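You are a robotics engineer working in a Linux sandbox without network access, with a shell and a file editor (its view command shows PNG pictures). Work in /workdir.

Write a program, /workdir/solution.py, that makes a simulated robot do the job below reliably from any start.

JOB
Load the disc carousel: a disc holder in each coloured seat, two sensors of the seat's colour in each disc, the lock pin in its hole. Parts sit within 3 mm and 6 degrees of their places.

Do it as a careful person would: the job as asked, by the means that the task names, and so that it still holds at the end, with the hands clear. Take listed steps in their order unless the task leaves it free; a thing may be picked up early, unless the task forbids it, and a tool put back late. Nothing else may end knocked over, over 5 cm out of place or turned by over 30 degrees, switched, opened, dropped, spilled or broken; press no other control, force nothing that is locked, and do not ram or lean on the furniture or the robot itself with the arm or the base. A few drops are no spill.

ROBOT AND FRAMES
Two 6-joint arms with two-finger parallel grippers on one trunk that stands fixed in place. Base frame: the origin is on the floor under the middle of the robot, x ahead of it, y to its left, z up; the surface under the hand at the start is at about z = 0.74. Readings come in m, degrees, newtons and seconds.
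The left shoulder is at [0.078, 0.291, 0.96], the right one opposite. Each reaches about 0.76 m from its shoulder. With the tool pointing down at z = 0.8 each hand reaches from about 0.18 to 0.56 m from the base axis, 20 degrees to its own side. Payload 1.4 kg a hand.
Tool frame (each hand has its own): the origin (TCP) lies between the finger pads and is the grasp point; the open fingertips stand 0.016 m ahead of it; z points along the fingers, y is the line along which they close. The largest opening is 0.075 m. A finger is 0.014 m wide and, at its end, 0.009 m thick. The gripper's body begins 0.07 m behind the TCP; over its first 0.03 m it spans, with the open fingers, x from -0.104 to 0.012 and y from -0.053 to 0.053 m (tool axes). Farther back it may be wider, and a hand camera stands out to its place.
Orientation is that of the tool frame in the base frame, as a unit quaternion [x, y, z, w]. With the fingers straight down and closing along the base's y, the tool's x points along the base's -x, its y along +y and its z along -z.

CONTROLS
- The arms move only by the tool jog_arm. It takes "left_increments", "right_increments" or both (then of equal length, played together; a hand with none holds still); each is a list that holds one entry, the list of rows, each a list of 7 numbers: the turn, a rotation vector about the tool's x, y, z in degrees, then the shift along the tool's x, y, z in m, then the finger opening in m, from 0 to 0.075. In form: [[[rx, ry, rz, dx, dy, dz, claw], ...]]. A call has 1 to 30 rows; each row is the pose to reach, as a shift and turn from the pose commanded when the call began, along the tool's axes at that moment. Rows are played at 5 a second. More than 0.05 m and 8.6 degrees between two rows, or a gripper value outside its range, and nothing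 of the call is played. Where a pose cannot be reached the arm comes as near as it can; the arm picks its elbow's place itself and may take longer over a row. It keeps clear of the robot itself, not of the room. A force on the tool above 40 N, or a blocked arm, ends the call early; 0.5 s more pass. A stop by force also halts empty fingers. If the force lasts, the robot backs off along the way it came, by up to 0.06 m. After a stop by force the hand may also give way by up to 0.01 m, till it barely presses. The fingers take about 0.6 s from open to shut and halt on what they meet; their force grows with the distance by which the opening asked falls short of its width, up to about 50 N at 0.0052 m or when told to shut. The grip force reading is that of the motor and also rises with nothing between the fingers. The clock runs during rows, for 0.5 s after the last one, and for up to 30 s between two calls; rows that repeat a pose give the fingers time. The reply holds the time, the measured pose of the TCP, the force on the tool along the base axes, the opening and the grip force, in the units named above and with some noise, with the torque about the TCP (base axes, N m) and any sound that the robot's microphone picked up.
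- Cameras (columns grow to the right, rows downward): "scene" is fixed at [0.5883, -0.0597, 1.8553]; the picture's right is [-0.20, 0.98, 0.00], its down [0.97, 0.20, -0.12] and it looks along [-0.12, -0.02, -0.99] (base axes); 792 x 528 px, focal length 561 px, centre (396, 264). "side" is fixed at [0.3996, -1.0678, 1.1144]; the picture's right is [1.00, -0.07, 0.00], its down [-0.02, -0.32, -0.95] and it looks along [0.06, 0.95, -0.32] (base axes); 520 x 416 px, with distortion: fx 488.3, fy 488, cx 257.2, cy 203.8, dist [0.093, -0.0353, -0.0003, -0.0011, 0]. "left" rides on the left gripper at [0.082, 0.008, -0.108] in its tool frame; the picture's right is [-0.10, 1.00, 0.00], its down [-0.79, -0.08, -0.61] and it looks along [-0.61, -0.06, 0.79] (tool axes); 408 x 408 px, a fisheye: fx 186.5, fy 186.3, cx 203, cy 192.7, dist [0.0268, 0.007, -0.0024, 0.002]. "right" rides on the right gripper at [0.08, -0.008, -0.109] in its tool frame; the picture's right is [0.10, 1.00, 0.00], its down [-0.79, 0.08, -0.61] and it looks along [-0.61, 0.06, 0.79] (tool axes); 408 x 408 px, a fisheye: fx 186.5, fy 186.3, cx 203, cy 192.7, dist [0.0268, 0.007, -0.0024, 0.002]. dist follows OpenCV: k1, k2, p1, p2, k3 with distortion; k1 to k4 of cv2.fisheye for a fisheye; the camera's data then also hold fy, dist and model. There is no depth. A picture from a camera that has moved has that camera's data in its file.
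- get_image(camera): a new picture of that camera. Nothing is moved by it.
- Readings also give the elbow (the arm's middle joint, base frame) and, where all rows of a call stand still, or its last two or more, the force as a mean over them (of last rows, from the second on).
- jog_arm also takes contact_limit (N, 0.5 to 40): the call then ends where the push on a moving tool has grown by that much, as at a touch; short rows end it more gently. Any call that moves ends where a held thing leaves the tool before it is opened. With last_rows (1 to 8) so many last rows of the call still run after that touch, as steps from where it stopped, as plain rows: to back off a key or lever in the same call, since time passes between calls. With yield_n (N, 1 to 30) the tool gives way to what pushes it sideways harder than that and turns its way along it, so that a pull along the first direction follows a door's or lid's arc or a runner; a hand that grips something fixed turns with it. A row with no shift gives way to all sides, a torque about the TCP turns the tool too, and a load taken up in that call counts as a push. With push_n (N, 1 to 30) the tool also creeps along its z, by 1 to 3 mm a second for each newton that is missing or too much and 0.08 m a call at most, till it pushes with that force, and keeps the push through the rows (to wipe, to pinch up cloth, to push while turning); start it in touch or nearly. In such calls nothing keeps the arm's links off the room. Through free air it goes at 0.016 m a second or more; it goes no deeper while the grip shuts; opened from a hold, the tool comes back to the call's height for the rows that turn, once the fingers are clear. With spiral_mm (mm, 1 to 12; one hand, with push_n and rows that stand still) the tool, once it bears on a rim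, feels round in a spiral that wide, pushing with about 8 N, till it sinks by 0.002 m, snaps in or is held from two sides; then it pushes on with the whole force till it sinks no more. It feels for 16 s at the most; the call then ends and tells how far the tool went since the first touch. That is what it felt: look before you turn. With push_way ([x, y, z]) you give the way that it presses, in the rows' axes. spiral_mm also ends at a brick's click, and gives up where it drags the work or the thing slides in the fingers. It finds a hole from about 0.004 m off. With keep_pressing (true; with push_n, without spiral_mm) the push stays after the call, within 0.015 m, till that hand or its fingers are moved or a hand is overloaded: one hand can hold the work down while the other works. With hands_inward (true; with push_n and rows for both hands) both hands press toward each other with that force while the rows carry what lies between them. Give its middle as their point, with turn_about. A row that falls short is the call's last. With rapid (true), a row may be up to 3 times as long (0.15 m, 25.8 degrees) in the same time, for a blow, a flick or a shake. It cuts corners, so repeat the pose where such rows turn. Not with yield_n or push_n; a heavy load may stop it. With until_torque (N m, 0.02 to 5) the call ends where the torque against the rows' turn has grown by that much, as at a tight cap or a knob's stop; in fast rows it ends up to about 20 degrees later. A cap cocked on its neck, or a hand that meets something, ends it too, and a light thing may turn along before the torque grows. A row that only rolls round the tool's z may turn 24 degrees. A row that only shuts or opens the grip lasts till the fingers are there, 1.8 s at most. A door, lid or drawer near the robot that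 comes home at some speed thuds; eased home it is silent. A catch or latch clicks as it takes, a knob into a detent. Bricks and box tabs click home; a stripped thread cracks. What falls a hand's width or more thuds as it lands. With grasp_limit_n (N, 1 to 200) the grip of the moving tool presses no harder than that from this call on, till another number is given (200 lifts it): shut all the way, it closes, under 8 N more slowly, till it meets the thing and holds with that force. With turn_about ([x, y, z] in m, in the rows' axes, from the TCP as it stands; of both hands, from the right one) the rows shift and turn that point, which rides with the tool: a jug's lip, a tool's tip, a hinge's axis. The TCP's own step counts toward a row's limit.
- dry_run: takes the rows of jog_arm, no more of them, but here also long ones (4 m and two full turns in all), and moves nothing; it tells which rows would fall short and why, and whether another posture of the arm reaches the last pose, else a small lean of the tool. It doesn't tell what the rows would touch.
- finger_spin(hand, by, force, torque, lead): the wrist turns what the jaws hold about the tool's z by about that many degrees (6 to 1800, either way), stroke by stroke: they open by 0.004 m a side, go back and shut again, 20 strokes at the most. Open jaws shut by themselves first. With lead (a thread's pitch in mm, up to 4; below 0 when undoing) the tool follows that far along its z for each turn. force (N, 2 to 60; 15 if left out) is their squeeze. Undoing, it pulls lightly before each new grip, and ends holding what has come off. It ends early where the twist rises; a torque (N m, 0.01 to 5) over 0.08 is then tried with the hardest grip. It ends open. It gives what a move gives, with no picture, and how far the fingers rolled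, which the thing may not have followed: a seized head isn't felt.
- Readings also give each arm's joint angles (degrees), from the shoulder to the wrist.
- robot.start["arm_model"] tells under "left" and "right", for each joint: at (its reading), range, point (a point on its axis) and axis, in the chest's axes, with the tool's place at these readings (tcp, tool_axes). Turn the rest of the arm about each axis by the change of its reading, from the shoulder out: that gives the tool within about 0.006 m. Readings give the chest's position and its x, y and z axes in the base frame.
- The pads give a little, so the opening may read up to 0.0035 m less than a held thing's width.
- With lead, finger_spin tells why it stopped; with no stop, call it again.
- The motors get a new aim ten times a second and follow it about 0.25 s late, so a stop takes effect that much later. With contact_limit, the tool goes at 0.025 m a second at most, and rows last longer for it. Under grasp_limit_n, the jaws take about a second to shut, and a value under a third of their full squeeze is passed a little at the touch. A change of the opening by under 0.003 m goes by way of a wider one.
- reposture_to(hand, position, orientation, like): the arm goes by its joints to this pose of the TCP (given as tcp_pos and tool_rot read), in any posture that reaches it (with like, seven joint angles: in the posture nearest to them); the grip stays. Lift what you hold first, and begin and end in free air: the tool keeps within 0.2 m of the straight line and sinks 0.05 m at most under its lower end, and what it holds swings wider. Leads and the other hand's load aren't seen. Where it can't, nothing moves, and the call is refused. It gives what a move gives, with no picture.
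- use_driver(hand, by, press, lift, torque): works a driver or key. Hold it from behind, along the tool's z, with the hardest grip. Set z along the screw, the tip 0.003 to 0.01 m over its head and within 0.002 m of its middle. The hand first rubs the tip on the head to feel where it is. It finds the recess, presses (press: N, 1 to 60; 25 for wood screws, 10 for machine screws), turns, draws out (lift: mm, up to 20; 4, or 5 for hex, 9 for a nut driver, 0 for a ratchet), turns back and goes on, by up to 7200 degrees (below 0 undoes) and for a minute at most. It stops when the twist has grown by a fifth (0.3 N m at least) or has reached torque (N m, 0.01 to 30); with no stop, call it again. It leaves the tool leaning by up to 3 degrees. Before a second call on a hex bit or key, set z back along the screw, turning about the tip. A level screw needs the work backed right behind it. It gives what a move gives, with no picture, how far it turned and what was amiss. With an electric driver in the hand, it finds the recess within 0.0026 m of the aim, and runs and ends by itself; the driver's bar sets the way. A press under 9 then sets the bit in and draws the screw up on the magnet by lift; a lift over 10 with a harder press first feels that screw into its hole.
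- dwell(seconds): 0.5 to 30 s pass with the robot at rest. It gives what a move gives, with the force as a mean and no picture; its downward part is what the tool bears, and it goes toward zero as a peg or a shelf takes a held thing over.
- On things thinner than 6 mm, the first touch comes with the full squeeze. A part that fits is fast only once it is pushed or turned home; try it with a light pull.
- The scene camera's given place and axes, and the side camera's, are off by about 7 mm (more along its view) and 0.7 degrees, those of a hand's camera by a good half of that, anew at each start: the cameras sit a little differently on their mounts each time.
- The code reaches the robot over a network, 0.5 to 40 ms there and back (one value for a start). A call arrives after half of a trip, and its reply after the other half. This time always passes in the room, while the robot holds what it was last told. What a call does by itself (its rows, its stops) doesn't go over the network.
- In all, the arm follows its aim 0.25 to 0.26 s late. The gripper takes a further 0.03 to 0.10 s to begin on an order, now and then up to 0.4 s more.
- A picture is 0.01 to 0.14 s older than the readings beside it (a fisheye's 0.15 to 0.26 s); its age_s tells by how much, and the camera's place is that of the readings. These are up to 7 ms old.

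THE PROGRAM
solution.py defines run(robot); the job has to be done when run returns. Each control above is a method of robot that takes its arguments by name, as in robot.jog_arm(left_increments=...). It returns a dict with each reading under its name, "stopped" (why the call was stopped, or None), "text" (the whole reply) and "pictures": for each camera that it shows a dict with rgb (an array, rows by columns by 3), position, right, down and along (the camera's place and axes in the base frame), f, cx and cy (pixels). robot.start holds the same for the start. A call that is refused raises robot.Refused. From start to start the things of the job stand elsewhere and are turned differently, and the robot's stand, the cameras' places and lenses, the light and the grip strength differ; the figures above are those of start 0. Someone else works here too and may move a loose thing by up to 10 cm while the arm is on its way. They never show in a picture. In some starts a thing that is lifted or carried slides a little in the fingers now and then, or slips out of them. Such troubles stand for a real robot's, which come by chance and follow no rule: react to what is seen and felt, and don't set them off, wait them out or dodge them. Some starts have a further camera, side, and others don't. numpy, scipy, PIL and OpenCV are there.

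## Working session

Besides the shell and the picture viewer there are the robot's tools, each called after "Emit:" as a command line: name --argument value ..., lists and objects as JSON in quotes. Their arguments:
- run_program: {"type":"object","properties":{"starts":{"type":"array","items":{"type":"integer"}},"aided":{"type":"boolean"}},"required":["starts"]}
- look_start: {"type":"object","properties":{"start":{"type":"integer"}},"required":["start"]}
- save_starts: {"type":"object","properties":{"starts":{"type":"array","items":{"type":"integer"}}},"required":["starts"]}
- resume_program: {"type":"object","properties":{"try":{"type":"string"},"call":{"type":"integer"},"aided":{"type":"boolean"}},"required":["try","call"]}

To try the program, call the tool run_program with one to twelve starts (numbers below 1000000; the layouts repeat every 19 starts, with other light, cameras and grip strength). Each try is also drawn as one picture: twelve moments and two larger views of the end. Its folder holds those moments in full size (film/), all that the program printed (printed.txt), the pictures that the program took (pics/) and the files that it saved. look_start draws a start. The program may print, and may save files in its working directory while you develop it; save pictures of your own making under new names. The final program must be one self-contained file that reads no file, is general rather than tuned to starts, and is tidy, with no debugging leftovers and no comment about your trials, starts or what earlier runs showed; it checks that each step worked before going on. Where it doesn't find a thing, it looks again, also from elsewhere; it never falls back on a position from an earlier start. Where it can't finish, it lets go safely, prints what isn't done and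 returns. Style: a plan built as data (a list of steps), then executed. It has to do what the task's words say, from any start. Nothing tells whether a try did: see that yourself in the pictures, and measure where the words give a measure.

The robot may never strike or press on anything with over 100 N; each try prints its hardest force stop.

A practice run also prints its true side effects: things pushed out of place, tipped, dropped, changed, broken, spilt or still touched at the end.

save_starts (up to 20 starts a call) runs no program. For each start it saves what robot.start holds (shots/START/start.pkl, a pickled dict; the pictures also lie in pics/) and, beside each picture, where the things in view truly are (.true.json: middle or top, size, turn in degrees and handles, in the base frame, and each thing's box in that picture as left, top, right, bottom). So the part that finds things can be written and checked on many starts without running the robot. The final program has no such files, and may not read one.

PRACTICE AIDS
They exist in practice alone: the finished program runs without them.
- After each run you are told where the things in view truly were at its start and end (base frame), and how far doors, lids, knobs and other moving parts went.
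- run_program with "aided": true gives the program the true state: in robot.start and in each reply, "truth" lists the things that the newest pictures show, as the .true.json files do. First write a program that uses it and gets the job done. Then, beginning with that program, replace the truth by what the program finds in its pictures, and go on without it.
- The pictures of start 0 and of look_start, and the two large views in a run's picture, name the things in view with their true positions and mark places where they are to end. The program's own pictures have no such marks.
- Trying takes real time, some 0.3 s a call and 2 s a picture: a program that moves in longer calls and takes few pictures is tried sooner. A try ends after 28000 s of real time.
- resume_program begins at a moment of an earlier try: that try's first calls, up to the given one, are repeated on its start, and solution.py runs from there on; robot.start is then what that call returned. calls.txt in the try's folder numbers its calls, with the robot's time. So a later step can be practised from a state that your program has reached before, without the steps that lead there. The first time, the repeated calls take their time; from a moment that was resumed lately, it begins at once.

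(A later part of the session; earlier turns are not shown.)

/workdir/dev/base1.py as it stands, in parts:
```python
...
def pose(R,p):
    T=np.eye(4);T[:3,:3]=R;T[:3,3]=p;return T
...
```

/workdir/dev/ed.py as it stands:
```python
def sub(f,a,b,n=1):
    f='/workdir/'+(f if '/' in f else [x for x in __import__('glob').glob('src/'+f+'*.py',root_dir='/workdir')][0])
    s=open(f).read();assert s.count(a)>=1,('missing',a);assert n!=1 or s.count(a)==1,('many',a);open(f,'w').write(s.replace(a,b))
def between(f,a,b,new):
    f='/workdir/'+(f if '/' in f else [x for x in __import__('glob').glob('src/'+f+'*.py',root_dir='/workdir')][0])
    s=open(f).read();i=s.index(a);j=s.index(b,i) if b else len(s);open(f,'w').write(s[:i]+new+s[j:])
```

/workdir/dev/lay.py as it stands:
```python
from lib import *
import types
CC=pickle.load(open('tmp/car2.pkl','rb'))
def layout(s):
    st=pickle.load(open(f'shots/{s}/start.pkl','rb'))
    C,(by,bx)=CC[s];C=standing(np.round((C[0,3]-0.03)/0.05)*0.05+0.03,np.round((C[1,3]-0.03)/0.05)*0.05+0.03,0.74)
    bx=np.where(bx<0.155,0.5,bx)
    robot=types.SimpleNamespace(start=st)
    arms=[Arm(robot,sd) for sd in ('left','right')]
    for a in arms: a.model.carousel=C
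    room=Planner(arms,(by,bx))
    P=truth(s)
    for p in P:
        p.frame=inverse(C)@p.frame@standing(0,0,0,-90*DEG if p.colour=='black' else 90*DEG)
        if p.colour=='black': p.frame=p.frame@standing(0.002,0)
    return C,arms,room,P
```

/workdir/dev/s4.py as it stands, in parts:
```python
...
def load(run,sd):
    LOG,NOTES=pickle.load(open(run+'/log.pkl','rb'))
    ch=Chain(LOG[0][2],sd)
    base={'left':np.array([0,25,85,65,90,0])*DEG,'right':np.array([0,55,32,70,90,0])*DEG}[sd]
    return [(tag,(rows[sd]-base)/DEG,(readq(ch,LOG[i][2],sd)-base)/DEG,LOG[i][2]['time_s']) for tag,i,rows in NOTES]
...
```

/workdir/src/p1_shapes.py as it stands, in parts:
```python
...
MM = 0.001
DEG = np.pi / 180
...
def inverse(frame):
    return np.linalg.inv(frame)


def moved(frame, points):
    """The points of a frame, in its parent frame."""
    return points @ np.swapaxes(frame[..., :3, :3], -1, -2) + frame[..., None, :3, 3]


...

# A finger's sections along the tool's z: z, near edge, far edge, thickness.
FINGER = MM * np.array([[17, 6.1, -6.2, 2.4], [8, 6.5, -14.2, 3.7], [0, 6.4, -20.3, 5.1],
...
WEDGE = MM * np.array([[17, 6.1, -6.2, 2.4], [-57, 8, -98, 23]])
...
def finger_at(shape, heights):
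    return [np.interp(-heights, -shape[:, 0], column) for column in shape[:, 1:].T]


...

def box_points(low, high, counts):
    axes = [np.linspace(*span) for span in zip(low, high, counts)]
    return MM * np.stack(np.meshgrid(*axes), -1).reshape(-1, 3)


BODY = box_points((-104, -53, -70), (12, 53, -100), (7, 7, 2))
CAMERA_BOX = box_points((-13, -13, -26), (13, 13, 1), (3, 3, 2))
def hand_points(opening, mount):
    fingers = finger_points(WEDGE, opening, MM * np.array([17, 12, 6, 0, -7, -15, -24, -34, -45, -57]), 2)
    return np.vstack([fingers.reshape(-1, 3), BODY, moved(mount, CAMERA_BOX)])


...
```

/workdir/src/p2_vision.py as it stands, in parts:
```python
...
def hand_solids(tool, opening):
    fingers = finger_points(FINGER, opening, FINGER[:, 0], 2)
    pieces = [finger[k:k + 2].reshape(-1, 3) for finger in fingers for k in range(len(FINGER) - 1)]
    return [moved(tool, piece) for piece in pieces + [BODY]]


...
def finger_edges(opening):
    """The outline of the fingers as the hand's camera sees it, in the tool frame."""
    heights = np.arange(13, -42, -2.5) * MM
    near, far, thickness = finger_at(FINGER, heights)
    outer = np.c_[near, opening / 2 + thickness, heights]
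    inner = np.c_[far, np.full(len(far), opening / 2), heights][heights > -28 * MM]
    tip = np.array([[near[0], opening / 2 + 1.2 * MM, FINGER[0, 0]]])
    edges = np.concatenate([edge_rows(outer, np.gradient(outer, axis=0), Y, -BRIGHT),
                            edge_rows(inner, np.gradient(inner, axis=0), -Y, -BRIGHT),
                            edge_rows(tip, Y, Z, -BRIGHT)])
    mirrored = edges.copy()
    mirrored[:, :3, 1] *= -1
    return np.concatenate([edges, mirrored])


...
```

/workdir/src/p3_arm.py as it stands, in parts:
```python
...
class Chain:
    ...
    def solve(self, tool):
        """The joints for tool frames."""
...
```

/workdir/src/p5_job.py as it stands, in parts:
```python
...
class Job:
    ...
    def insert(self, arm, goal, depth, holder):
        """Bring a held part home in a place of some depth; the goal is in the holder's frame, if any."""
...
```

```bash
cd /workdir; cp -r src tmp/src_023; python3 - <<'E'
import sys;sys.path.insert(0,'dev')
from ed import *
between('p1',"# A finger's sections along","def box_points",'''# A finger's outline along the tool's z: z, near edge, far edge, thickness.
FINGER = MM * np.array([[17, 6.1, -6.2, 2.4], [8, 6.5, -14.2, 3.7], [0, 6.4, -20.3, 5.1],
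                        [-10, 6.4, -26.5, 7.0], [-20, 7.1, -32.8, 10.3], [-32, 6.9, -40.7, 15.4],
                        [-44, 7.3, -49.9, 20.1], [-50, 12, -90, 23], [-70, 12, -90, 23]])
# The room that a finger needs, as boxes that reach back from their z.
FINGER_ROOM = MM * np.array([[19.5, 7, -7, 9], [14, 7, -15, 9], [7.5, 7, -31, 9.4], [-4.5, 7, -50, 18],
                             [-18, 7, -72, 18], [-27, 7, -90, 24], [-38, 7, -98, 31]])
PAD = 10 * MM * Z
WIDEST = 75 * MM


def finger_points(shape, opening):
    """The corners of both fingers, by finger and section."""
    z, near, far, thickness = shape.T
    finger = np.stack([np.c_[x, opening / 2 + y, z] for x in (near, far) for y in (0 * thickness, thickness)], 1)
    return np.stack([finger, finger * (1, -1, 1)])


def finger_gaps(tools, opening, obstacles):
    """For each of some tool frames: about how far the fingers stay from the obstacles' top edges, up to 2 cm."""
    rims = np.vstack([moved(frame, np.c_[section.points, np.full(len(section.points), top - frame[2, 3])])
                      for section, frame, top in obstacles])
    near = (rims > tools[:, :3, 3].min(0) - 0.12) & (rims < tools[:, :3, 3].max(0) + 0.12)
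    x, y, z = np.moveaxis(moved(inverse(tools), rims[near.all(1)]), -1, 0)
    y = np.abs(y) - opening / 2
    close = (y > -0.02) & (y < 0.05) & (x < 0.03) & (z < 0.04 + np.minimum(x / 2, 0))
    x, y, z, least = x[close], y[close], z[close], np.full(len(tools), 0.02)
    gaps = [np.max([x - near, far - x, -y, y - thickness, z - tip], 0) for tip, near, far, thickness in FINGER_ROOM]
    np.minimum.at(least, close.nonzero()[0], np.min(gaps, 0))
    return least


''')
sub('p1','''    fingers = finger_points(WEDGE, opening, MM * np.array([17, 12, 6, 0, -7, -15, -24, -34, -45, -57]), 2)
    return np.vstack([fingers.reshape(-1, 3), BODY, moved(mount, CAMERA_BOX)])''','''    return np.vstack([finger_points(FINGER_ROOM, opening).reshape(-1, 3), BODY, moved(mount, CAMERA_BOX)])''')
sub('p2',"finger_points(FINGER, opening, FINGER[:, 0], 2)","finger_points(FINGER, opening)")
sub('p2',"    near, far, thickness = finger_at(FINGER, heights)\n","    near, far, thickness = [np.interp(-heights, -FINGER[:, 0], column) for column in FINGER[:, 1:].T]\n")
E
export OMP_NUM_THREADS=1 OPENBLAS_NUM_THREADS=1; cat dev/probe_trunk.py; python3 dev/trunk.py
```

```text
def _run(robot):
    job=Job(robot);job.survey();job.attempt(job.seek);say('LOOSE',[pd(p) for p in job.loose])
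    rng=np.random.default_rng(int(abs(robot.start['left_tcp_pos'][0])*1e4));out=[]
    t0=time.time()
    while len(out)<700 and time.time()-t0<600:
        arm=job.arms[len(out)%2];ch=arm.chain
        y=arm.outward*rng.uniform(-0.2,0.55);z=0.76+rng.uniform(0,1)**2*0.2
        A=pointing(np.arctan2(y-0.3*arm.outward,0.15)+rng.uniform(-118,118)*DEG,rng.uniform(-40,45)*DEG)@turn(X,rng.normal()*10*DEG)
        xs=np.linspace(0.33,0.10,24);F=pose(A,np.c_[xs,0*xs+y,0*xs+z]);q=ch.solve(F)
        ok=(np.minimum(q-ch.limits[:,0],ch.limits[:,1]-q).min(1)>2*DEG)&(q[:,2]>25*DEG)
        g=least_gaps(moved(F,hand_points(0.03,arm.mount)),[TRUNK])
        st=np.flatnonzero(ok&(g>0.019))
        if not len(st): continue
        a=st[0];b=a
        while b+1<24 and ok[b+1]: b+=1
        if g[b]>0.019 and (y*arm.outward>0.05 or rng.random()<0.5): continue
        top=ch.solve(lifted(F[a],max(0.95-z,0)))
        path=np.concatenate([ch.forward(np.linspace(arm.command,top,6)[1:]),F[a:b+1]])
        op=rng.choice([0.018,0.032,0.065])
        steps=steps_of(inverse(ch.forward(arm.command))@path)
        try: r=robot.r.dry_run(**{arm.side+'_increments':[np.c_[steps[:,3:]/DEG,steps[:,:3],np.full(len(path),op)].tolist()]})
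        except robot.Refused as e: say('REF',e);continue
        if len(out)<3: print(r.keys(),r['text'][:1500])
        out.append((arm.side,path,op,arm.mount,r['text']))
    pickle.dump((out,robot.start['arm_model']),open('dry.pkl','wb'))
Counter({('the arm would meet t', True): 854, ('joint 4 at its end (', False): 330, 'ok': 76, ('the arm would meet t', False): 72, ('joint 6 at its end (', False): 65, ('joint 4, 6 at its en', False): 2, ("the arm can't take t", False): 1})
851 [-33. -20. -10.  -4.   5.  17.  30.  77.]
-33 l [189, 192, 766] [20, 12, 153, 14, 71, 5] pt [91, 22, -99] [116, 266, 852] 0.009
-26 l [190, 112, 766] [53, 20, 136, 25, 96, 39] pt [93, -4, -99] [91, 123, 859] 0.011
-22 r [125, 24, 889] [68, 8, 120, 37, 81, 56] pt [7, -25, 20] [123, 5, 863] 0.005
-21 r [196, -99, 797] [56, 4, 147, 15, 102, 51] pt [88, -22, -102] [83, -134, 864] 0.006
-19 r [258, -47, 802] [52, 21, 121, 35, 75, -89] pt [-98, 64, -38] [151, -45, 862] 0.008
-18 l [227, 262, 801] [10, -16, 162, 18, 98, 49] pt [91, 22, -99] [119, 213, 867] 0.007
-17 r [155, -292, 886] [-3, -23, 145, 64, 95, 36] pt [-7, -16, 20] [148, -310, 868] 0.005
-16 l [228, -29, 800] [59, 34, 103, 40, 69, -54] pt [-90, -56, -27] [154, -77, 864] 0.008
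-15 l [224, 180, 849] [55, 4, 136, 42, 109, -15] pt [7, -64, -38] [155, 160, 866] 0.004
-14 r [265, -96, 761] [51, 40, 107, 45, 110, 36] pt [107, 2, -123] [145, -81, 871] 0.005
-13 r [220, -172, 857] [28, -34, 161, 23, 65, -53] pt [7, 64, -38] [150, -194, 872] 0.012
-13 l [297, 264, 766] [13, 12, 148, 5, 102, 23] pt [107, 23, -120] [157, 251, 848] 0.007
-12 r [280, -289, 773] [17, 7, 155, 5, 120, 58] pt [104, -24, -123] [158, -192, 822] 0.011
-12 l [170, 233, 891] [38, -7, 135, 63, 94, -5] pt [7, -18, 20] [150, 228, 873] 0.01
-11 l [227, 381, 824] [-14, -20, 160, 18, 105, 7] pt [93, -4, -99] [121, 313, 874] 0.007
-11 r [196, -216, 866] [22, -32, 154, 43, 93, 55] pt [7, -50, -18] [159, -255, 872] 0.006
-11 r [286, 35, 761] [55, 35, 112, 22, 103, 93] pt [104, -24, -123] [159, 79, 852] 0.006
-10 l [236, 342, 760] [6, 6, 162, 5, 125, 71] pt [107, 23, -120] [160, 204, 799] 0.006
-10 r [290, -94, 812] [54, 25, 118, 46, 127, 99] pt [104, -24, -123] [160, -2, 846] 0.01
-10 r [295, -139, 760] [37, 15, 157, -27, 94, 2] pt [107, 2, -123] [160, -221, 799] 0.005
-10 r [276, 2, 773] [58, 29, 121, 8, 101, 13] pt [107, 2, -123] [160, -89, 841] 0.006
-9 r [270, 198, 786] [67, 62, 54, 52, 75, -76] pt [-98, 64, -38] [161, 189, 841] 0.01
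-9 r [225, -379, 806] [-32, -10, 157, 17, 82, -3] pt [88, -22, -102] [110, -354, 876] 0.005
-8 r [217, -298, 833] [-14, -3, 145, 45, 89, 57] pt [7, -64, -38] [159, -314, 877] 0.007
-8 l [214, 499, 803] [-50, -6, 161, -8, 100, 31] pt [87, 21, -136] [162, 358, 865] 0.004
-8 l [260, 110, 776] [65, 45, 108, 50, 119, -34] pt [-104, -53, -100] [162, -8, 789] 0.011
-7 r [200, -135, 849] [51, -26, 159, 15, 96, 19] pt [7, 40, -27] [163, -113, 871] 0.012
-7 l [214, 307, 808] [11, -18, 162, 21, 98, -16] pt [12, -53, -70] [163, 259, 862] 0.004
-6 l [180, 160, 879] [33, -13, 141, 51, 85, 63] pt [7, 18, 20] [164, 170, 859] 0.01
-6 r [179, -406, 878] [-28, -30, 150, 47, 93, -42] pt [7, 34, -5] [164, -374, 875] 0.009
-6 r [190, 131, 863] [74, 43, 72, 57, 103, 45] pt [7, 34, -18] [164, 157, 877] 0.013
-6 r [226, -135, 763] [43, 15, 145, 12, 77, -43] pt [7, 64, -38] [164, -149, 801] 0.006
-5 r [190, -396, 761] [-22, 12, 153, 17, 94, -41] pt [12, 53, -70] [165, -346, 830] 0.01
-5 l [266, 207, 770] [41, 12, 150, 11, 98, -70] pt [-104, -53, -100] [165, 125, 851] 0.006
-5 r [235, -235, 837] [9, -30, 162, 25, 64, -65] pt [12, 53, -70] [164, -266, 880] 0.005
-4 r [217, -394, 849] [-5, -11, 150, 48, 132, 110] pt [7, -64, -38] [166, -343, 865] 0.007
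-4 l [200, 97, 791] [49, 19, 131, 30, 86, 21] pt [12, -53, -70] [166, 60, 864] 0.01
-3 l [239, 356, 773] [-12, -6, 167, 3, 110, 71] pt [12, 53, -100] [167, 311, 850] 0.009
-3 l [196, 113, 850] [55, 13, 122, 51, 98, 28] pt [7, -47, -38] [167, 68, 880] 0.006
-2 r [236, -139, 804] [59, 27, 122, 44, 107, -27] pt [7, 64, -38] [168, -133, 833] 0.006
-2 l [240, 6, 801] [55, 13, 148, -22, 77, -20] pt [12, -53, -100] [168, 70, 861] 0.01
-1 r [200, -104, 874] [61, 14, 116, 59, 91, -33] pt [-72, 27, -18] [169, -32, 884] 0.012
-1 r [287, -483, 817] [-43, 0, 151, -5, 84, 4] pt [105, -11, -123] [161, -389, 858] 0.007
0 r [200, 25, 814] [58, 22, 119, 21, 78, 27] pt [7, 47, -38] [170, 45, 863] 0.01
0 r [244, 87, 824] [66, 21, 127, -11, 93, -3] pt [12, 53, -70] [170, 57, 863] 0.004
0 r [210, -59, 853] [52, 2, 134, 25, 74, -20] pt [7, 40, -27] [170, -67, 880] 0.012
1 r [257, 80, 766] [59, 44, 93, 37, 67, -77] pt [-98, 47, -38] [171, 96, 840] 0.007
1 l [149, 537, 866] [-72, -27, 161, 2, 85, -7] pt [110, -3, -120] [78, 391, 874] 0.009
2 r [196, -172, 841] [50, 9, 131, 50, 105, 30] pt [7, 40, -38] [172, -128, 866] 0.006
2 r [215, -324, 827] [-12, -22, 158, 32, 76, -48] pt [7, 47, -38] [172, -298, 862] 0.005
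3 r [230, -235, 797] [16, -7, 156, 24, 70, -76] pt [-65, 53, -70] [173, -201, 884] 0.011
4 l [227, 276, 760] [-11, 11, 155, 22, 56, -98] pt [12, -53, -70] [174, 322, 814] 0.007
4 r [236, -321, 766] [3, 5, 157, 20, 114, 99] pt [-104, -53, -70] [174, -381, 871] 0.006
5 r [215, -187, 848] [26, -10, 144, 46, 93, 90] pt [7, -40, -38] [175, -196, 886] 0.005
5 r [194, -264, 909] [-3, -32, 143, 66, 61, -77] pt [7, 25, 20] [169, -254, 890] 0.004
6 r [209, 2, 874] [58, 7, 124, 27, 71, -31] pt [7, 34, -5] [176, -9, 876] 0.009
7 r [215, -360, 766] [-10, 16, 146, 30, 87, -73] pt [12, 53, -70] [177, -354, 845] 0.005
8 r [226, -295, 823] [18, -6, 149, 37, 93, -55] pt [12, 53, -70] [172, -287, 893] 0.006
9 r [196, -146, 901] [60, -24, 143, 40, 108, 16] pt [7, 25, 8] [179, -129, 886] 0.006
9 r [210, -227, 782] [-10, 29, 140, 38, 68, 59] pt [7, -25, 20] [179, -221, 775] 0.012
11 l [234, 378, 761] [-49, 31, 135, 32, 73, 45] pt [12, 53, -70] [181, 391, 830] 0.004
13 l [319, 418, 773] [-31, 11, 155, -19, 73, -21] pt [89, -5, -136] [167, 403, 829] 0.009
14 l [215, 303, 919] [-7, -49, 149, 57, 71, -72] pt [7, -42, 14] [182, 288, 893] 0.005
15 r [225, -426, 761] [-39, 15, 145, 20, 102, 63] pt [12, -53, -70] [184, -392, 832] 0.005
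17 l [194, 265, 922] [-23, -30, 144, 66, 72, 53] pt [-7, 18, 20] [181, 270, 899] 0.004
21 r [214, -491, 782] [-30, 10, 154, 7, 105, -93] pt [-46, 53, -100] [190, -397, 857] 0.004
25 r [260, -364, 820] [-40, 11, 138, 42, 77, 74] pt [-46, -53, -70] [192, -403, 880] 0.011
29 r [206, -460, 802] [-16, 27, 134, 42, 118, -72] pt [-7, 53, -70] [197, -402, 867] 0.006
33 r [228, -450, 812] [-47, 5, 140, 38, 69, -95] pt [-27, 53, -70] [189, -416, 888] 0.008
37 l [139, 541, 785] [-40, 24, 147, 10, 126, -80] pt [-85, -53, -100] [197, 415, 811] 0.009
44 r [168, -505, 760] [-43, 23, 140, 22, 102, -76] pt [-46, 53, -70] [190, -429, 820] 0.008
```

View /workdir/start0/pics/000_side.png

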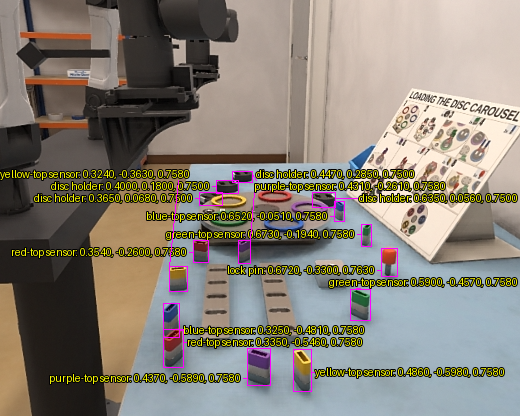

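View /workdir/start0/pics/000_scene.png

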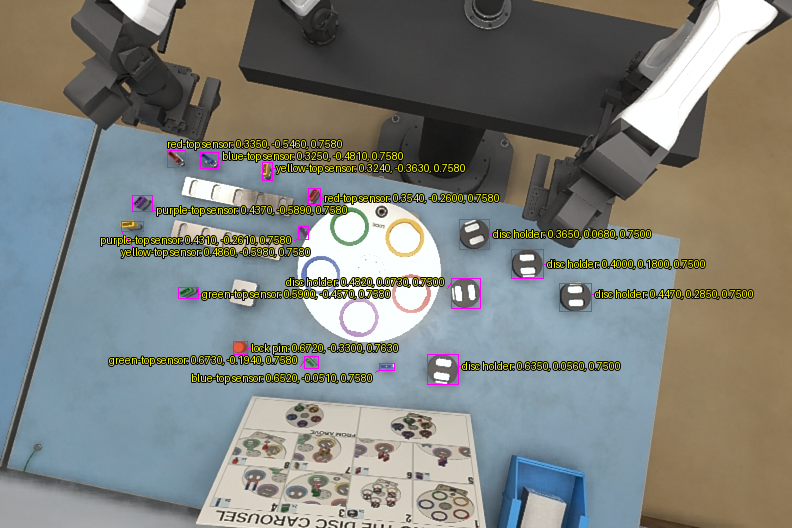

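```bash
cd /workdir; export OMP_NUM_THREADS=1 OPENBLAS_NUM_THREADS=1; cat > dev/trunk2.py <<'E'
from trunk import *
from scipy.optimize import least_squares
out,_=pickle.load(open('runs/028_start23/dry.pkl','rb'))
print([o[4][:700] for o in out if 'meet' in o[4]][:2])
S=[(side,pose(position=min(sh,0.01)*X)@b,op) for side,a,b,op,sh in B if b is not None]
T=np.array([s[1] for s in S]);OP=np.array([s[2] for s in S]);SD=np.array([s[0]=='left' for s in S])
Q=np.array([A[s[0]].chain.solve(s[1]) for s in S])
def boxgap(p,fx,hy,top,bot):
    d=np.stack([p[...,0]-fx,np.abs(p[...,1])-hy,np.maximum(p[...,2]-top,bot-p[...,2])],-1)
    return np.linalg.norm(np.maximum(d,0),axis=-1)+np.minimum(d.max(-1),0)
def hand(op,mount): return hand_points(op,mount)
def dense(op,arm):
    F=finger_points(FINGER_ROOM,op).reshape(-1,3)
    return np.vstack([F,box_points((-104,-53,-70),(12,53,-100),(9,9,3)),moved(arm.mount,CAMERA_BOX)])
H=np.array([dense(s[2],A[s[0]]) for s in S]);PT=moved(T,H)
def res(p):
    g=boxgap(PT,*p[:4]);n=56
    return np.min([g[:,:n].min(1)-p[4],g[:,n:-18].min(1)-p[5],g[:,-18:].min(1)-p[6]],0)*1000
r=least_squares(res,[0.14,0.41,0.85,0.79,0.025,0.025,0.02],loss='soft_l1',f_scale=2,x_scale=0.01)
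print(r.x,np.percentile(r.fun,[0,1,5,25,50,75,90,95,99,100]).round(1))
g=boxgap(PT,*r.x[:4])
for k in np.argsort(r.fun)[list(range(0,12))+list(range(-60,0,2))]:
    j=g[k].argmin();print(round(r.fun[k]),S[k][0][0],(T[k,:3,3]*1000).round().astype(int).tolist(),(Q[k]/DEG).round().astype(int).tolist(),(H[k,j]*1000).round().astype(int).tolist(),(PT[k,j]*1000).round().astype(int).tolist(),OP[k])
E
python3 dev/trunk2.py
```

```text
["right hand would fall short: row 13, 14, 15, 16, 17, 18, 19, 20, 21, 22, 23, 24, 25, 26, 27, 28, 29 (row 13: the arm would meet the robot's body; short by 0.007 m and 0.0 degrees; no clear posture reaches the last pose from here)", "left hand would fall short: row 22, 23, 24, 25, 26, 27, 28, 29 (row 22: the arm would meet the robot's body; short by 0.011 m and 0.0 degrees; no clear posture reaches the last pose from here)"]
[ 2.3946  2.6694  3.1023 -1.4421 -2.2285 -2.2259 -2.236 ] [-26.2 -15.1  -9.7  -3.4  -0.1   4.1  10.4  15.2  42.8  67.6]
-26 r [130, -75, 869] [67, 6, 124, 50, 74, -30] [-7, -16, 20] [140, -65, 847] 0.032
-22 l [119, 80, 881] [40, -10, 151, 36, 54, 96] [-90, 33, -27] [142, 172, 852] 0.018
-22 l [136, 60, 873] [57, -5, 138, 31, 63, -16] [7, 16, 20] [144, 59, 848] 0.032
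-19 r [290, -60, 783] [65, 39, 110, 42, 114, -80] [-104, 53, -100] [150, -21, 834] 0.032
-18 r [125, -434, 875] [-36, -25, 151, 58, 100, -96] [-7, 16, 20] [111, -422, 856] 0.032
-17 l [149, 140, 872] [37, -23, 151, 36, 58, -22] [7, -9, 20] [135, 131, 856] 0.018
-16 r [160, -408, 781] [-52, 25, 135, 41, 83, -11] [7, -16, -27] [147, -425, 806] 0.032
-15 r [224, -406, 763] [-29, 0, 166, -6, 82, -59] [12, 53, -100] [153, -364, 841] 0.032
-15 r [270, -106, 770] [64, 44, 110, 46, 116, -52] [-104, 53, -100] [154, -10, 800] 0.065
-15 r [289, -129, 839] [62, 23, 125, 40, 123, -66] [-104, 53, -100] [153, -61, 861] 0.018
-15 l [146, 58, 878] [49, 6, 128, 54, 72, 95] [7, -16, 20] [147, 40, 859] 0.032
-14 l [230, 239, 784] [41, 4, 155, 13, 112, -5] [12, -53, -100] [155, 191, 855] 0.065
13 l [190, 330, 904] [-31, -32, 145, 64, 62, -69] [7, -18, 20] [179, 313, 886] 0.018
13 r [214, -404, 818] [-8, 10, 142, 43, 133, 79] [7, -47, -38] [179, -374, 858] 0.032
13 r [196, -146, 901] [60, -24, 143, 40, 108, 16] [7, 25, 8] [179, -129, 886] 0.032
14 r [215, -269, 807] [-27, 28, 138, 47, 67, 51] [7, -47, -38] [180, -293, 851] 0.032
14 r [220, -425, 874] [-52, -34, 157, 25, 69, -13] [7, -40, -27] [180, -451, 884] 0.032
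14 r [220, -309, 838] [8, -11, 148, 47, 115, 84] [7, -40, -38] [180, -296, 875] 0.018
14 l [214, 341, 792] [-9, 12, 142, 45, 81, -94] [12, -53, -70] [183, 364, 872] 0.018
15 r [189, -325, 908] [5, -24, 140, 72, 117, 90] [7, -9, 20] [178, -328, 888] 0.018
15 r [226, -295, 823] [18, -6, 149, 37, 93, -55] [-17, 53, -70] [180, -259, 891] 0.018
16 l [198, 350, 887] [1, -40, 154, 47, 103, -22] [7, -27, -5] [182, 328, 881] 0.018
16 r [194, -264, 909] [-3, -32, 143, 66, 61, -77] [7, 16, 20] [178, -257, 890] 0.032
17 r [208, -29, 824] [37, 29, 122, 39, 56, 79] [7, -18, 20] [183, -30, 813] 0.018
18 l [215, 303, 919] [-7, -49, 149, 57, 71, -72] [7, -42, 20] [185, 287, 888] 0.065
19 l [134, 210, 914] [52, -21, 137, 67, 87, -16] [-7, 25, 20] [158, 213, 893] 0.032
19 r [197, -198, 908] [15, -53, 157, 42, 60, -32] [7, 18, 20] [186, -181, 890] 0.018
20 r [160, -366, 919] [11, -9, 139, 71, 113, -26] [-50, 27, -5] [177, -318, 894] 0.018
20 l [134, -28, 916] [86, 9, 110, 54, 122, 87] [7, 25, 20] [138, -5, 894] 0.032
22 l [179, 277, 919] [13, -27, 138, 71, 104, 62] [7, -18, 20] [188, 265, 896] 0.018
23 r [210, -191, 896] [43, -21, 140, 47, 101, 10] [7, 27, -5] [189, -172, 895] 0.018
24 l [108, 148, 921] [27, -23, 146, 66, 63, 78] [-31, -18, 8] [136, 156, 898] 0.018
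26 r [170, -233, 922] [39, -28, 138, 74, 111, 84] [7, 25, 20] [186, -217, 899] 0.032
26 r [226, -361, 825] [-11, -4, 147, 33, 103, 13] [7, -64, -38] [192, -406, 874] 0.065
27 r [185, -338, 922] [-21, -29, 138, 71, 101, 72] [7, 9, 20] [193, -335, 901] 0.018
30 l [230, 224, 843] [18, -14, 148, 32, 81, -8] [7, -47, -38] [196, 194, 883] 0.032
39 r [240, -243, 865] [29, -19, 147, 37, 109, 24] [12, 53, -70] [203, -180, 915] 0.018
41 r [255, -355, 860] [-10, -28, 156, 24, 95, -9] [90, 4, -102] [129, -335, 908] 0.032
50 r [226, -262, 926] [-8, -25, 138, 56, 65, -17] [7, 25, 14] [216, -235, 920] 0.032
51 l [270, 327, 873] [-4, -25, 150, 28, 97, 10] [93, -4, -99] [149, 286, 918] 0.018
59 r [258, -284, 900] [3, -25, 142, 42, 92, 15] [7, -64, -38] [225, -344, 929] 0.065
62 l [275, 335, 889] [-5, -27, 148, 30, 98, 10] [93, -4, -99] [153, 291, 929] 0.032
```

```bash
cd /workdir; export OMP_NUM_THREADS=1 OPENBLAS_NUM_THREADS=1; cat > dev/trunk3.py <<'E'
from trunk import *
from scipy.optimize import least_squares
S=[(side,pose(position=min(sh,0.01)*X)@b,op) for side,a,b,op,sh in B if b is not None and b[2,3]<0.86]
T=np.array([s[1] for s in S]);OP=np.array([s[2] for s in S]);SD=np.array([s[0]=='left' for s in S])
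Q=np.array([A[s[0]].chain.solve(s[1]) for s in S]);print(len(S))
def boxgap(p,fx,hy,top,bot):
    d=np.stack([p[...,0]-fx,np.abs(p[...,1])-hy,np.maximum(p[...,2]-top,bot-p[...,2])],-1)
    return np.linalg.norm(np.maximum(d,0),axis=-1)+np.minimum(d.max(-1),0)
H=np.array([np.vstack([finger_points(FINGER_ROOM,s[2]).reshape(-1,3),box_points((-104,-53,-70),(12,53,-100),(9,9,3)),moved(A[s[0]].mount,CAMERA_BOX)]) for s in S]);PT=moved(T,H)
def res(p):
    g=boxgap(PT,0.14,*p[:3]);n=56
    return np.min([g[:,:n].min(1)-p[3],g[:,n:-18].min(1)-p[4],g[:,-18:].min(1)-p[5]],0)*1000
r=least_squares(res,[0.41,0.85,0.79,0.025,0.025,0.02],loss='soft_l1',f_scale=2,x_scale=0.01,bounds=([.3,.8,.6,0,0,-.02],[.5,.9,.85,.06,.06,.06]))
print(r.x,np.percentile(r.fun,[0,1,5,25,50,75,90,95,99,100]).round(1))
rng=np.random.default_rng(0)
best=None
for trial in range(4):
    sp=np.array([[0,0,0,20],[-10,35,-30,30],[-80,35,-40,30],[-10,35,-85,35],[-85,35,-85,35],[85,0,-115,30],[-45,35,-85,35],[-40,15,-20,25],[0,0,-150,45]],float)+rng.normal(size=(9,4))*4*trial
    def res2(p):
        s=p[3:].reshape(-1,4)*MM;P=np.concatenate([s[:,:3],s[:,:3]*(1,-1,1)]);R=np.r_[s[:,3],s[:,3]]
        g=boxgap(moved(T,P),0.14,*p[:3]*MM)-R
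        return np.r_[g.min(1)*1000,(p[3:]-sp.ravel())/30]
    r=least_squares(res2,np.r_[410,850,790,sp.ravel()],loss='soft_l1',f_scale=2)
    print(r.x[:3].round(),np.percentile(r.fun[:len(S)],[0,1,5,25,50,75,90,95,99,100]).round(1));print(r.x[3:].reshape(-1,4).round().astype(int).tolist())
E
python3 dev/trunk3.py
```

```text
718
[0.4254 0.8474 0.8007 0.0279 0.0302 0.0192] [-20.8 -14.3  -8.8  -3.4  -0.    3.9  10.6  13.5  25.2  37.7]
[421. 853. 801.] [-14.9 -12.2  -7.2  -1.3  -0.1   1.6   3.7   5.4  13.2  34.3]
[[0, 0, 0, 20], [1, 46, -12, 35], [-89, 54, -56, 36], [1, 56, -53, 35], [-58, 14, -60, 76], [92, 12, -127, 30], [-45, 35, -85, 35], [-40, 15, -20, 25], [-24, -6, -162, 71]]
[421. 853. 801.] [-14.9 -12.2  -7.2  -1.4  -0.    1.6   3.7   5.4  13.2  34.3]
[[-3, -1, 3, 25], [1, 46, -12, 35], [-89, 54, -56, 36], [1, 56, -54, 35], [-58, 14, -61, 77], [92, 12, -127, 30], [-47, 30, -78, 33], [-39, 14, -14, 30], [-24, -3, -165, 73]]
[421. 852. 801.] [-14.9 -12.4  -7.3  -1.5  -0.1   1.8   3.8   5.3  14.9  34.2]
[[8, -5, 15, 9], [-1, 45, -12, 37], [-78, 30, -43, 21], [0, 55, -53, 36], [-76, 35, -58, 57], [92, -12, -127, 30], [-44, 30, -96, 24], [-36, 23, -21, 16], [-21, -12, -163, 66]]
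[420. 852. 804.] [-14.9 -12.2  -6.9  -1.4  -0.1   1.6   3.8   5.3  14.8  34.4]
[[-27, 5, -7, 21], [-1, 44, -11, 38], [-79, 40, -56, 52], [5, 59, -51, 31], [-50, 0, -110, 80], [92, -11, -127, 30], [-22, 33, -60, 57], [-23, 29, -48, 40], [-6, 7, -171, 64]]
```

```bash
cd /workdir; export OMP_NUM_THREADS=1 OPENBLAS_NUM_THREADS=1; cat > dev/trunk4.py <<'E'
from trunk import *
from scipy.optimize import least_squares
S=[(side,pose(position=min(sh,0.01)*X)@b,op) for side,a,b,op,sh in B if b is not None and b[2,3]<0.86]
T=np.array([s[1] for s in S]);OP=np.array([s[2] for s in S]);SD=np.array([s[0]=='left' for s in S])
Q=np.array([A[s[0]].chain.solve(s[1]) for s in S]);print(len(S))
def boxgap(p,fx,hy,top,bot):
    d=np.stack([p[...,0]-fx,np.abs(p[...,1])-hy,np.maximum(p[...,2]-top,bot-p[...,2])],-1)
    return np.linalg.norm(np.maximum(d,0),axis=-1)+np.minimum(d.max(-1),0)
sp=np.array([[1, 46, -12, 35], [-89, 54, -56, 36], [1, 56, -53, 35], [-58, 0, -60, 76], [92, 12, -127, 30], [-24, 0, -162, 71]],float)
def G(p):
    s=p.reshape(-1,4)*MM;P=np.concatenate([s[:,:3],s[:,:3]*(1,-1,1)]);R=np.r_[s[:,3],s[:,3]]
    return boxgap(moved(T,P),0.14,0.42,0.85,0.80)-R
r=least_squares(lambda p:np.r_[G(p).min(1)*1000,(p-sp.ravel())/30],sp.ravel(),loss='soft_l1',f_scale=3)
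g=G(r.x)*1000;f=g.min(1);print(np.percentile(f,[0,1,5,25,50,75,90,95,99,100]).round(1),r.x.reshape(-1,4).round().astype(int).tolist())
for k in np.argsort(f)[list(range(0,40,4))+list(range(-24,0))]:
    print(round(f[k]),S[k][0][0],(T[k,:3,3]*1000).round().astype(int).tolist(),(Q[k]/DEG).round().astype(int).tolist(),g[k].argmin()%6,OP[k])
E
python3 dev/trunk4.py
```

```text
718
[-14.5 -11.8  -6.9  -1.5  -0.1   1.7   3.9   5.1  13.   33.9] [[1, 45, -11, 36], [-87, 51, -54, 39], [0, 54, -52, 36], [-58, 14, -58, 76], [92, 11, -125, 31], [-29, 0, -150, 76]]
-15 l [250, 151, 766] [37, 6, 163, -19, 84, -18] 4 0.032
-13 l [260, 364, 765] [-41, 11, 158, 1, 48, -66] 4 0.018
-12 r [240, 27, 770] [55, 25, 140, -26, 78, 6] 4 0.032
-11 l [276, 346, 765] [-25, 4, 166, -14, 60, -64] 4 0.065
-10 r [290, -68, 814] [48, 6, 148, -14, 98, 10] 4 0.018
-10 r [290, -376, 760] [-28, 15, 148, 4, 65, -45] 4 0.065
-8 l [264, -24, 782] [58, 25, 127, -2, 93, 10] 4 0.032
-8 r [277, -267, 760] [-9, 10, 162, -13, 57, -42] 4 0.032
-7 r [239, -365, 852] [-45, 1, 140, 50, 76, 76] 3 0.032
-7 l [236, 130, 766] [31, 9, 165, -27, 64, -23] 4 0.065
6 l [174, 401, 770] [-43, 19, 142, 31, 83, -25] 0 0.065
6 l [236, 464, 760] [-45, 16, 144, 8, 92, 20] 4 0.018
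6 r [205, -464, 834] [-54, -23, 162, 8, 85, 7] 4 0.018
6 l [240, 361, 771] [-14, 1, 159, 7, 106, 49] 4 0.018
6 r [259, -427, 778] [-18, 12, 147, 8, 117, 20] 4 0.065
6 l [238, 371, 775] [2, 9, 156, 13, 130, 62] 4 0.018
7 l [207, 432, 809] [-50, -9, 156, 15, 80, 0] 2 0.018
7 r [248, -195, 789] [39, 4, 149, 27, 117, 108] 4 0.065
7 l [209, 88, 854] [38, 13, 124, 55, 79, 93] 0 0.065
7 r [220, -71, 851] [56, 13, 120, 50, 76, -78] 3 0.018
7 r [299, -408, 765] [-43, 16, 163, -23, 75, 90] 5 0.065
8 r [225, -379, 806] [-32, -10, 157, 17, 82, -3] 2 0.065
8 l [186, 338, 815] [-2, 10, 142, 44, 100, -5] 0 0.018
9 r [194, -506, 761] [-62, 20, 137, 16, 89, 25] 4 0.032
11 l [204, 292, 852] [-3, -24, 152, 42, 79, -24] 0 0.065
13 r [200, -250, 773] [10, 6, 155, 18, 82, 3] 4 0.032
13 l [206, 364, 803] [-10, 0, 150, 29, 106, 12] 0 0.065
16 l [227, 381, 824] [-14, -20, 160, 18, 105, 7] 4 0.065
23 r [244, -233, 852] [31, -27, 157, 24, 100, -11] 2 0.032
23 r [226, -356, 819] [-19, -5, 148, 30, 92, 8] 2 0.018
30 r [226, -361, 825] [-11, -4, 147, 33, 103, 13] 0 0.065
31 l [230, 224, 843] [18, -14, 148, 32, 81, -8] 0 0.032
32 l [225, 328, 812] [-5, -1, 148, 32, 98, 14] 2 0.065
34 r [225, -288, 807] [14, 0, 149, 29, 100, 2] 2 0.032
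```

```bash
cd /workdir; export OMP_NUM_THREADS=1 OPENBLAS_NUM_THREADS=1; cat >> dev/trunk4.py <<'E'
print('with shoulder')
SH=np.array([A[s[0]].chain.points[0] for s in S]);print(SH[0])
def G(p):
    s=p[2:].reshape(-1,4)*MM;P=np.concatenate([s[:,:3],s[:,:3]*(1,-1,1)]);R=np.r_[s[:,3],s[:,3]];W=moved(T,P)
    d=W-SH[:,None];d[...,2]=np.minimum(W[...,2]-p[1]*MM,0)
    return np.minimum(boxgap(W,0.14,0.42,0.85,0.80),np.linalg.norm(d,axis=-1)-p[0]*MM)-R
sp=np.array([[1, 45, -11, 36], [-87, 51, -54, 39], [0, 54, -52, 36], [-58, 14, -58, 76], [92, 11, -125, 31], [-29, 0, -150, 76]],float)
r=least_squares(lambda p:np.r_[G(p).min(1)*1000,(p[2:]-sp.ravel())/30],np.r_[50,900,sp.ravel()],loss='soft_l1',f_scale=3)
g=G(r.x)*1000;f=g.min(1);print(np.percentile(f,[0,1,5,25,50,75,90,95,99,100]).round(1),r.x[:2],r.x[2:].reshape(-1,4).round().astype(int).tolist())
for k in np.argsort(f)[list(range(0,40,8))+list(range(-10,0))]:
    print(round(f[k]),S[k][0][0],(T[k,:3,3]*1000).round().astype(int).tolist(),(Q[k]/DEG).round().astype(int).tolist(),g[k].argmin()%6,OP[k])
E
python3 dev/trunk4.py | sed -n '/with shoulder/,$p'
```

```text
with shoulder
[ 0.0599 -0.3     0.9191]
[-22.  -11.8  -7.3  -1.4  -0.1   1.7   3.8   5.    7.1  13.4] [ 48.4796 975.1933] [[1, 47, -12, 35], [-88, 53, -54, 38], [0, 55, -52, 36], [-57, 14, -57, 76], [93, 10, -125, 31], [-33, 0, -135, 77]]
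-22 l [204, 292, 852] [-3, -24, 152, 42, 79, -24] 4 0.065
-12 l [250, 215, 776] [31, -3, 165, -7, 91, -32] 4 0.032
-10 r [259, -203, 807] [10, -14, 170, -10, 61, -34] 4 0.032
-9 l [260, 268, 762] [1, 4, 162, -4, 70, -44] 4 0.065
-8 l [255, 207, 770] [16, 6, 155, 3, 72, -25] 4 0.032
7 l [238, 371, 775] [2, 9, 156, 13, 130, 62] 4 0.018
7 r [190, -533, 809] [-50, 1, 152, 1, 115, 29] 4 0.065
7 r [220, -71, 851] [56, 13, 120, 50, 76, -78] 3 0.018
7 r [248, -195, 789] [39, 4, 149, 27, 117, 108] 4 0.065
7 l [174, 401, 770] [-43, 19, 142, 31, 83, -25] 0 0.065
8 l [209, 88, 854] [38, 13, 124, 55, 79, 93] 0 0.065
8 r [225, -379, 806] [-32, -10, 157, 17, 82, -3] 2 0.065
10 r [194, -506, 761] [-62, 20, 137, 16, 89, 25] 4 0.032
10 l [227, 381, 824] [-14, -20, 160, 18, 105, 7] 4 0.065
13 r [200, -250, 773] [10, 6, 155, 18, 82, 3] 4 0.032
```

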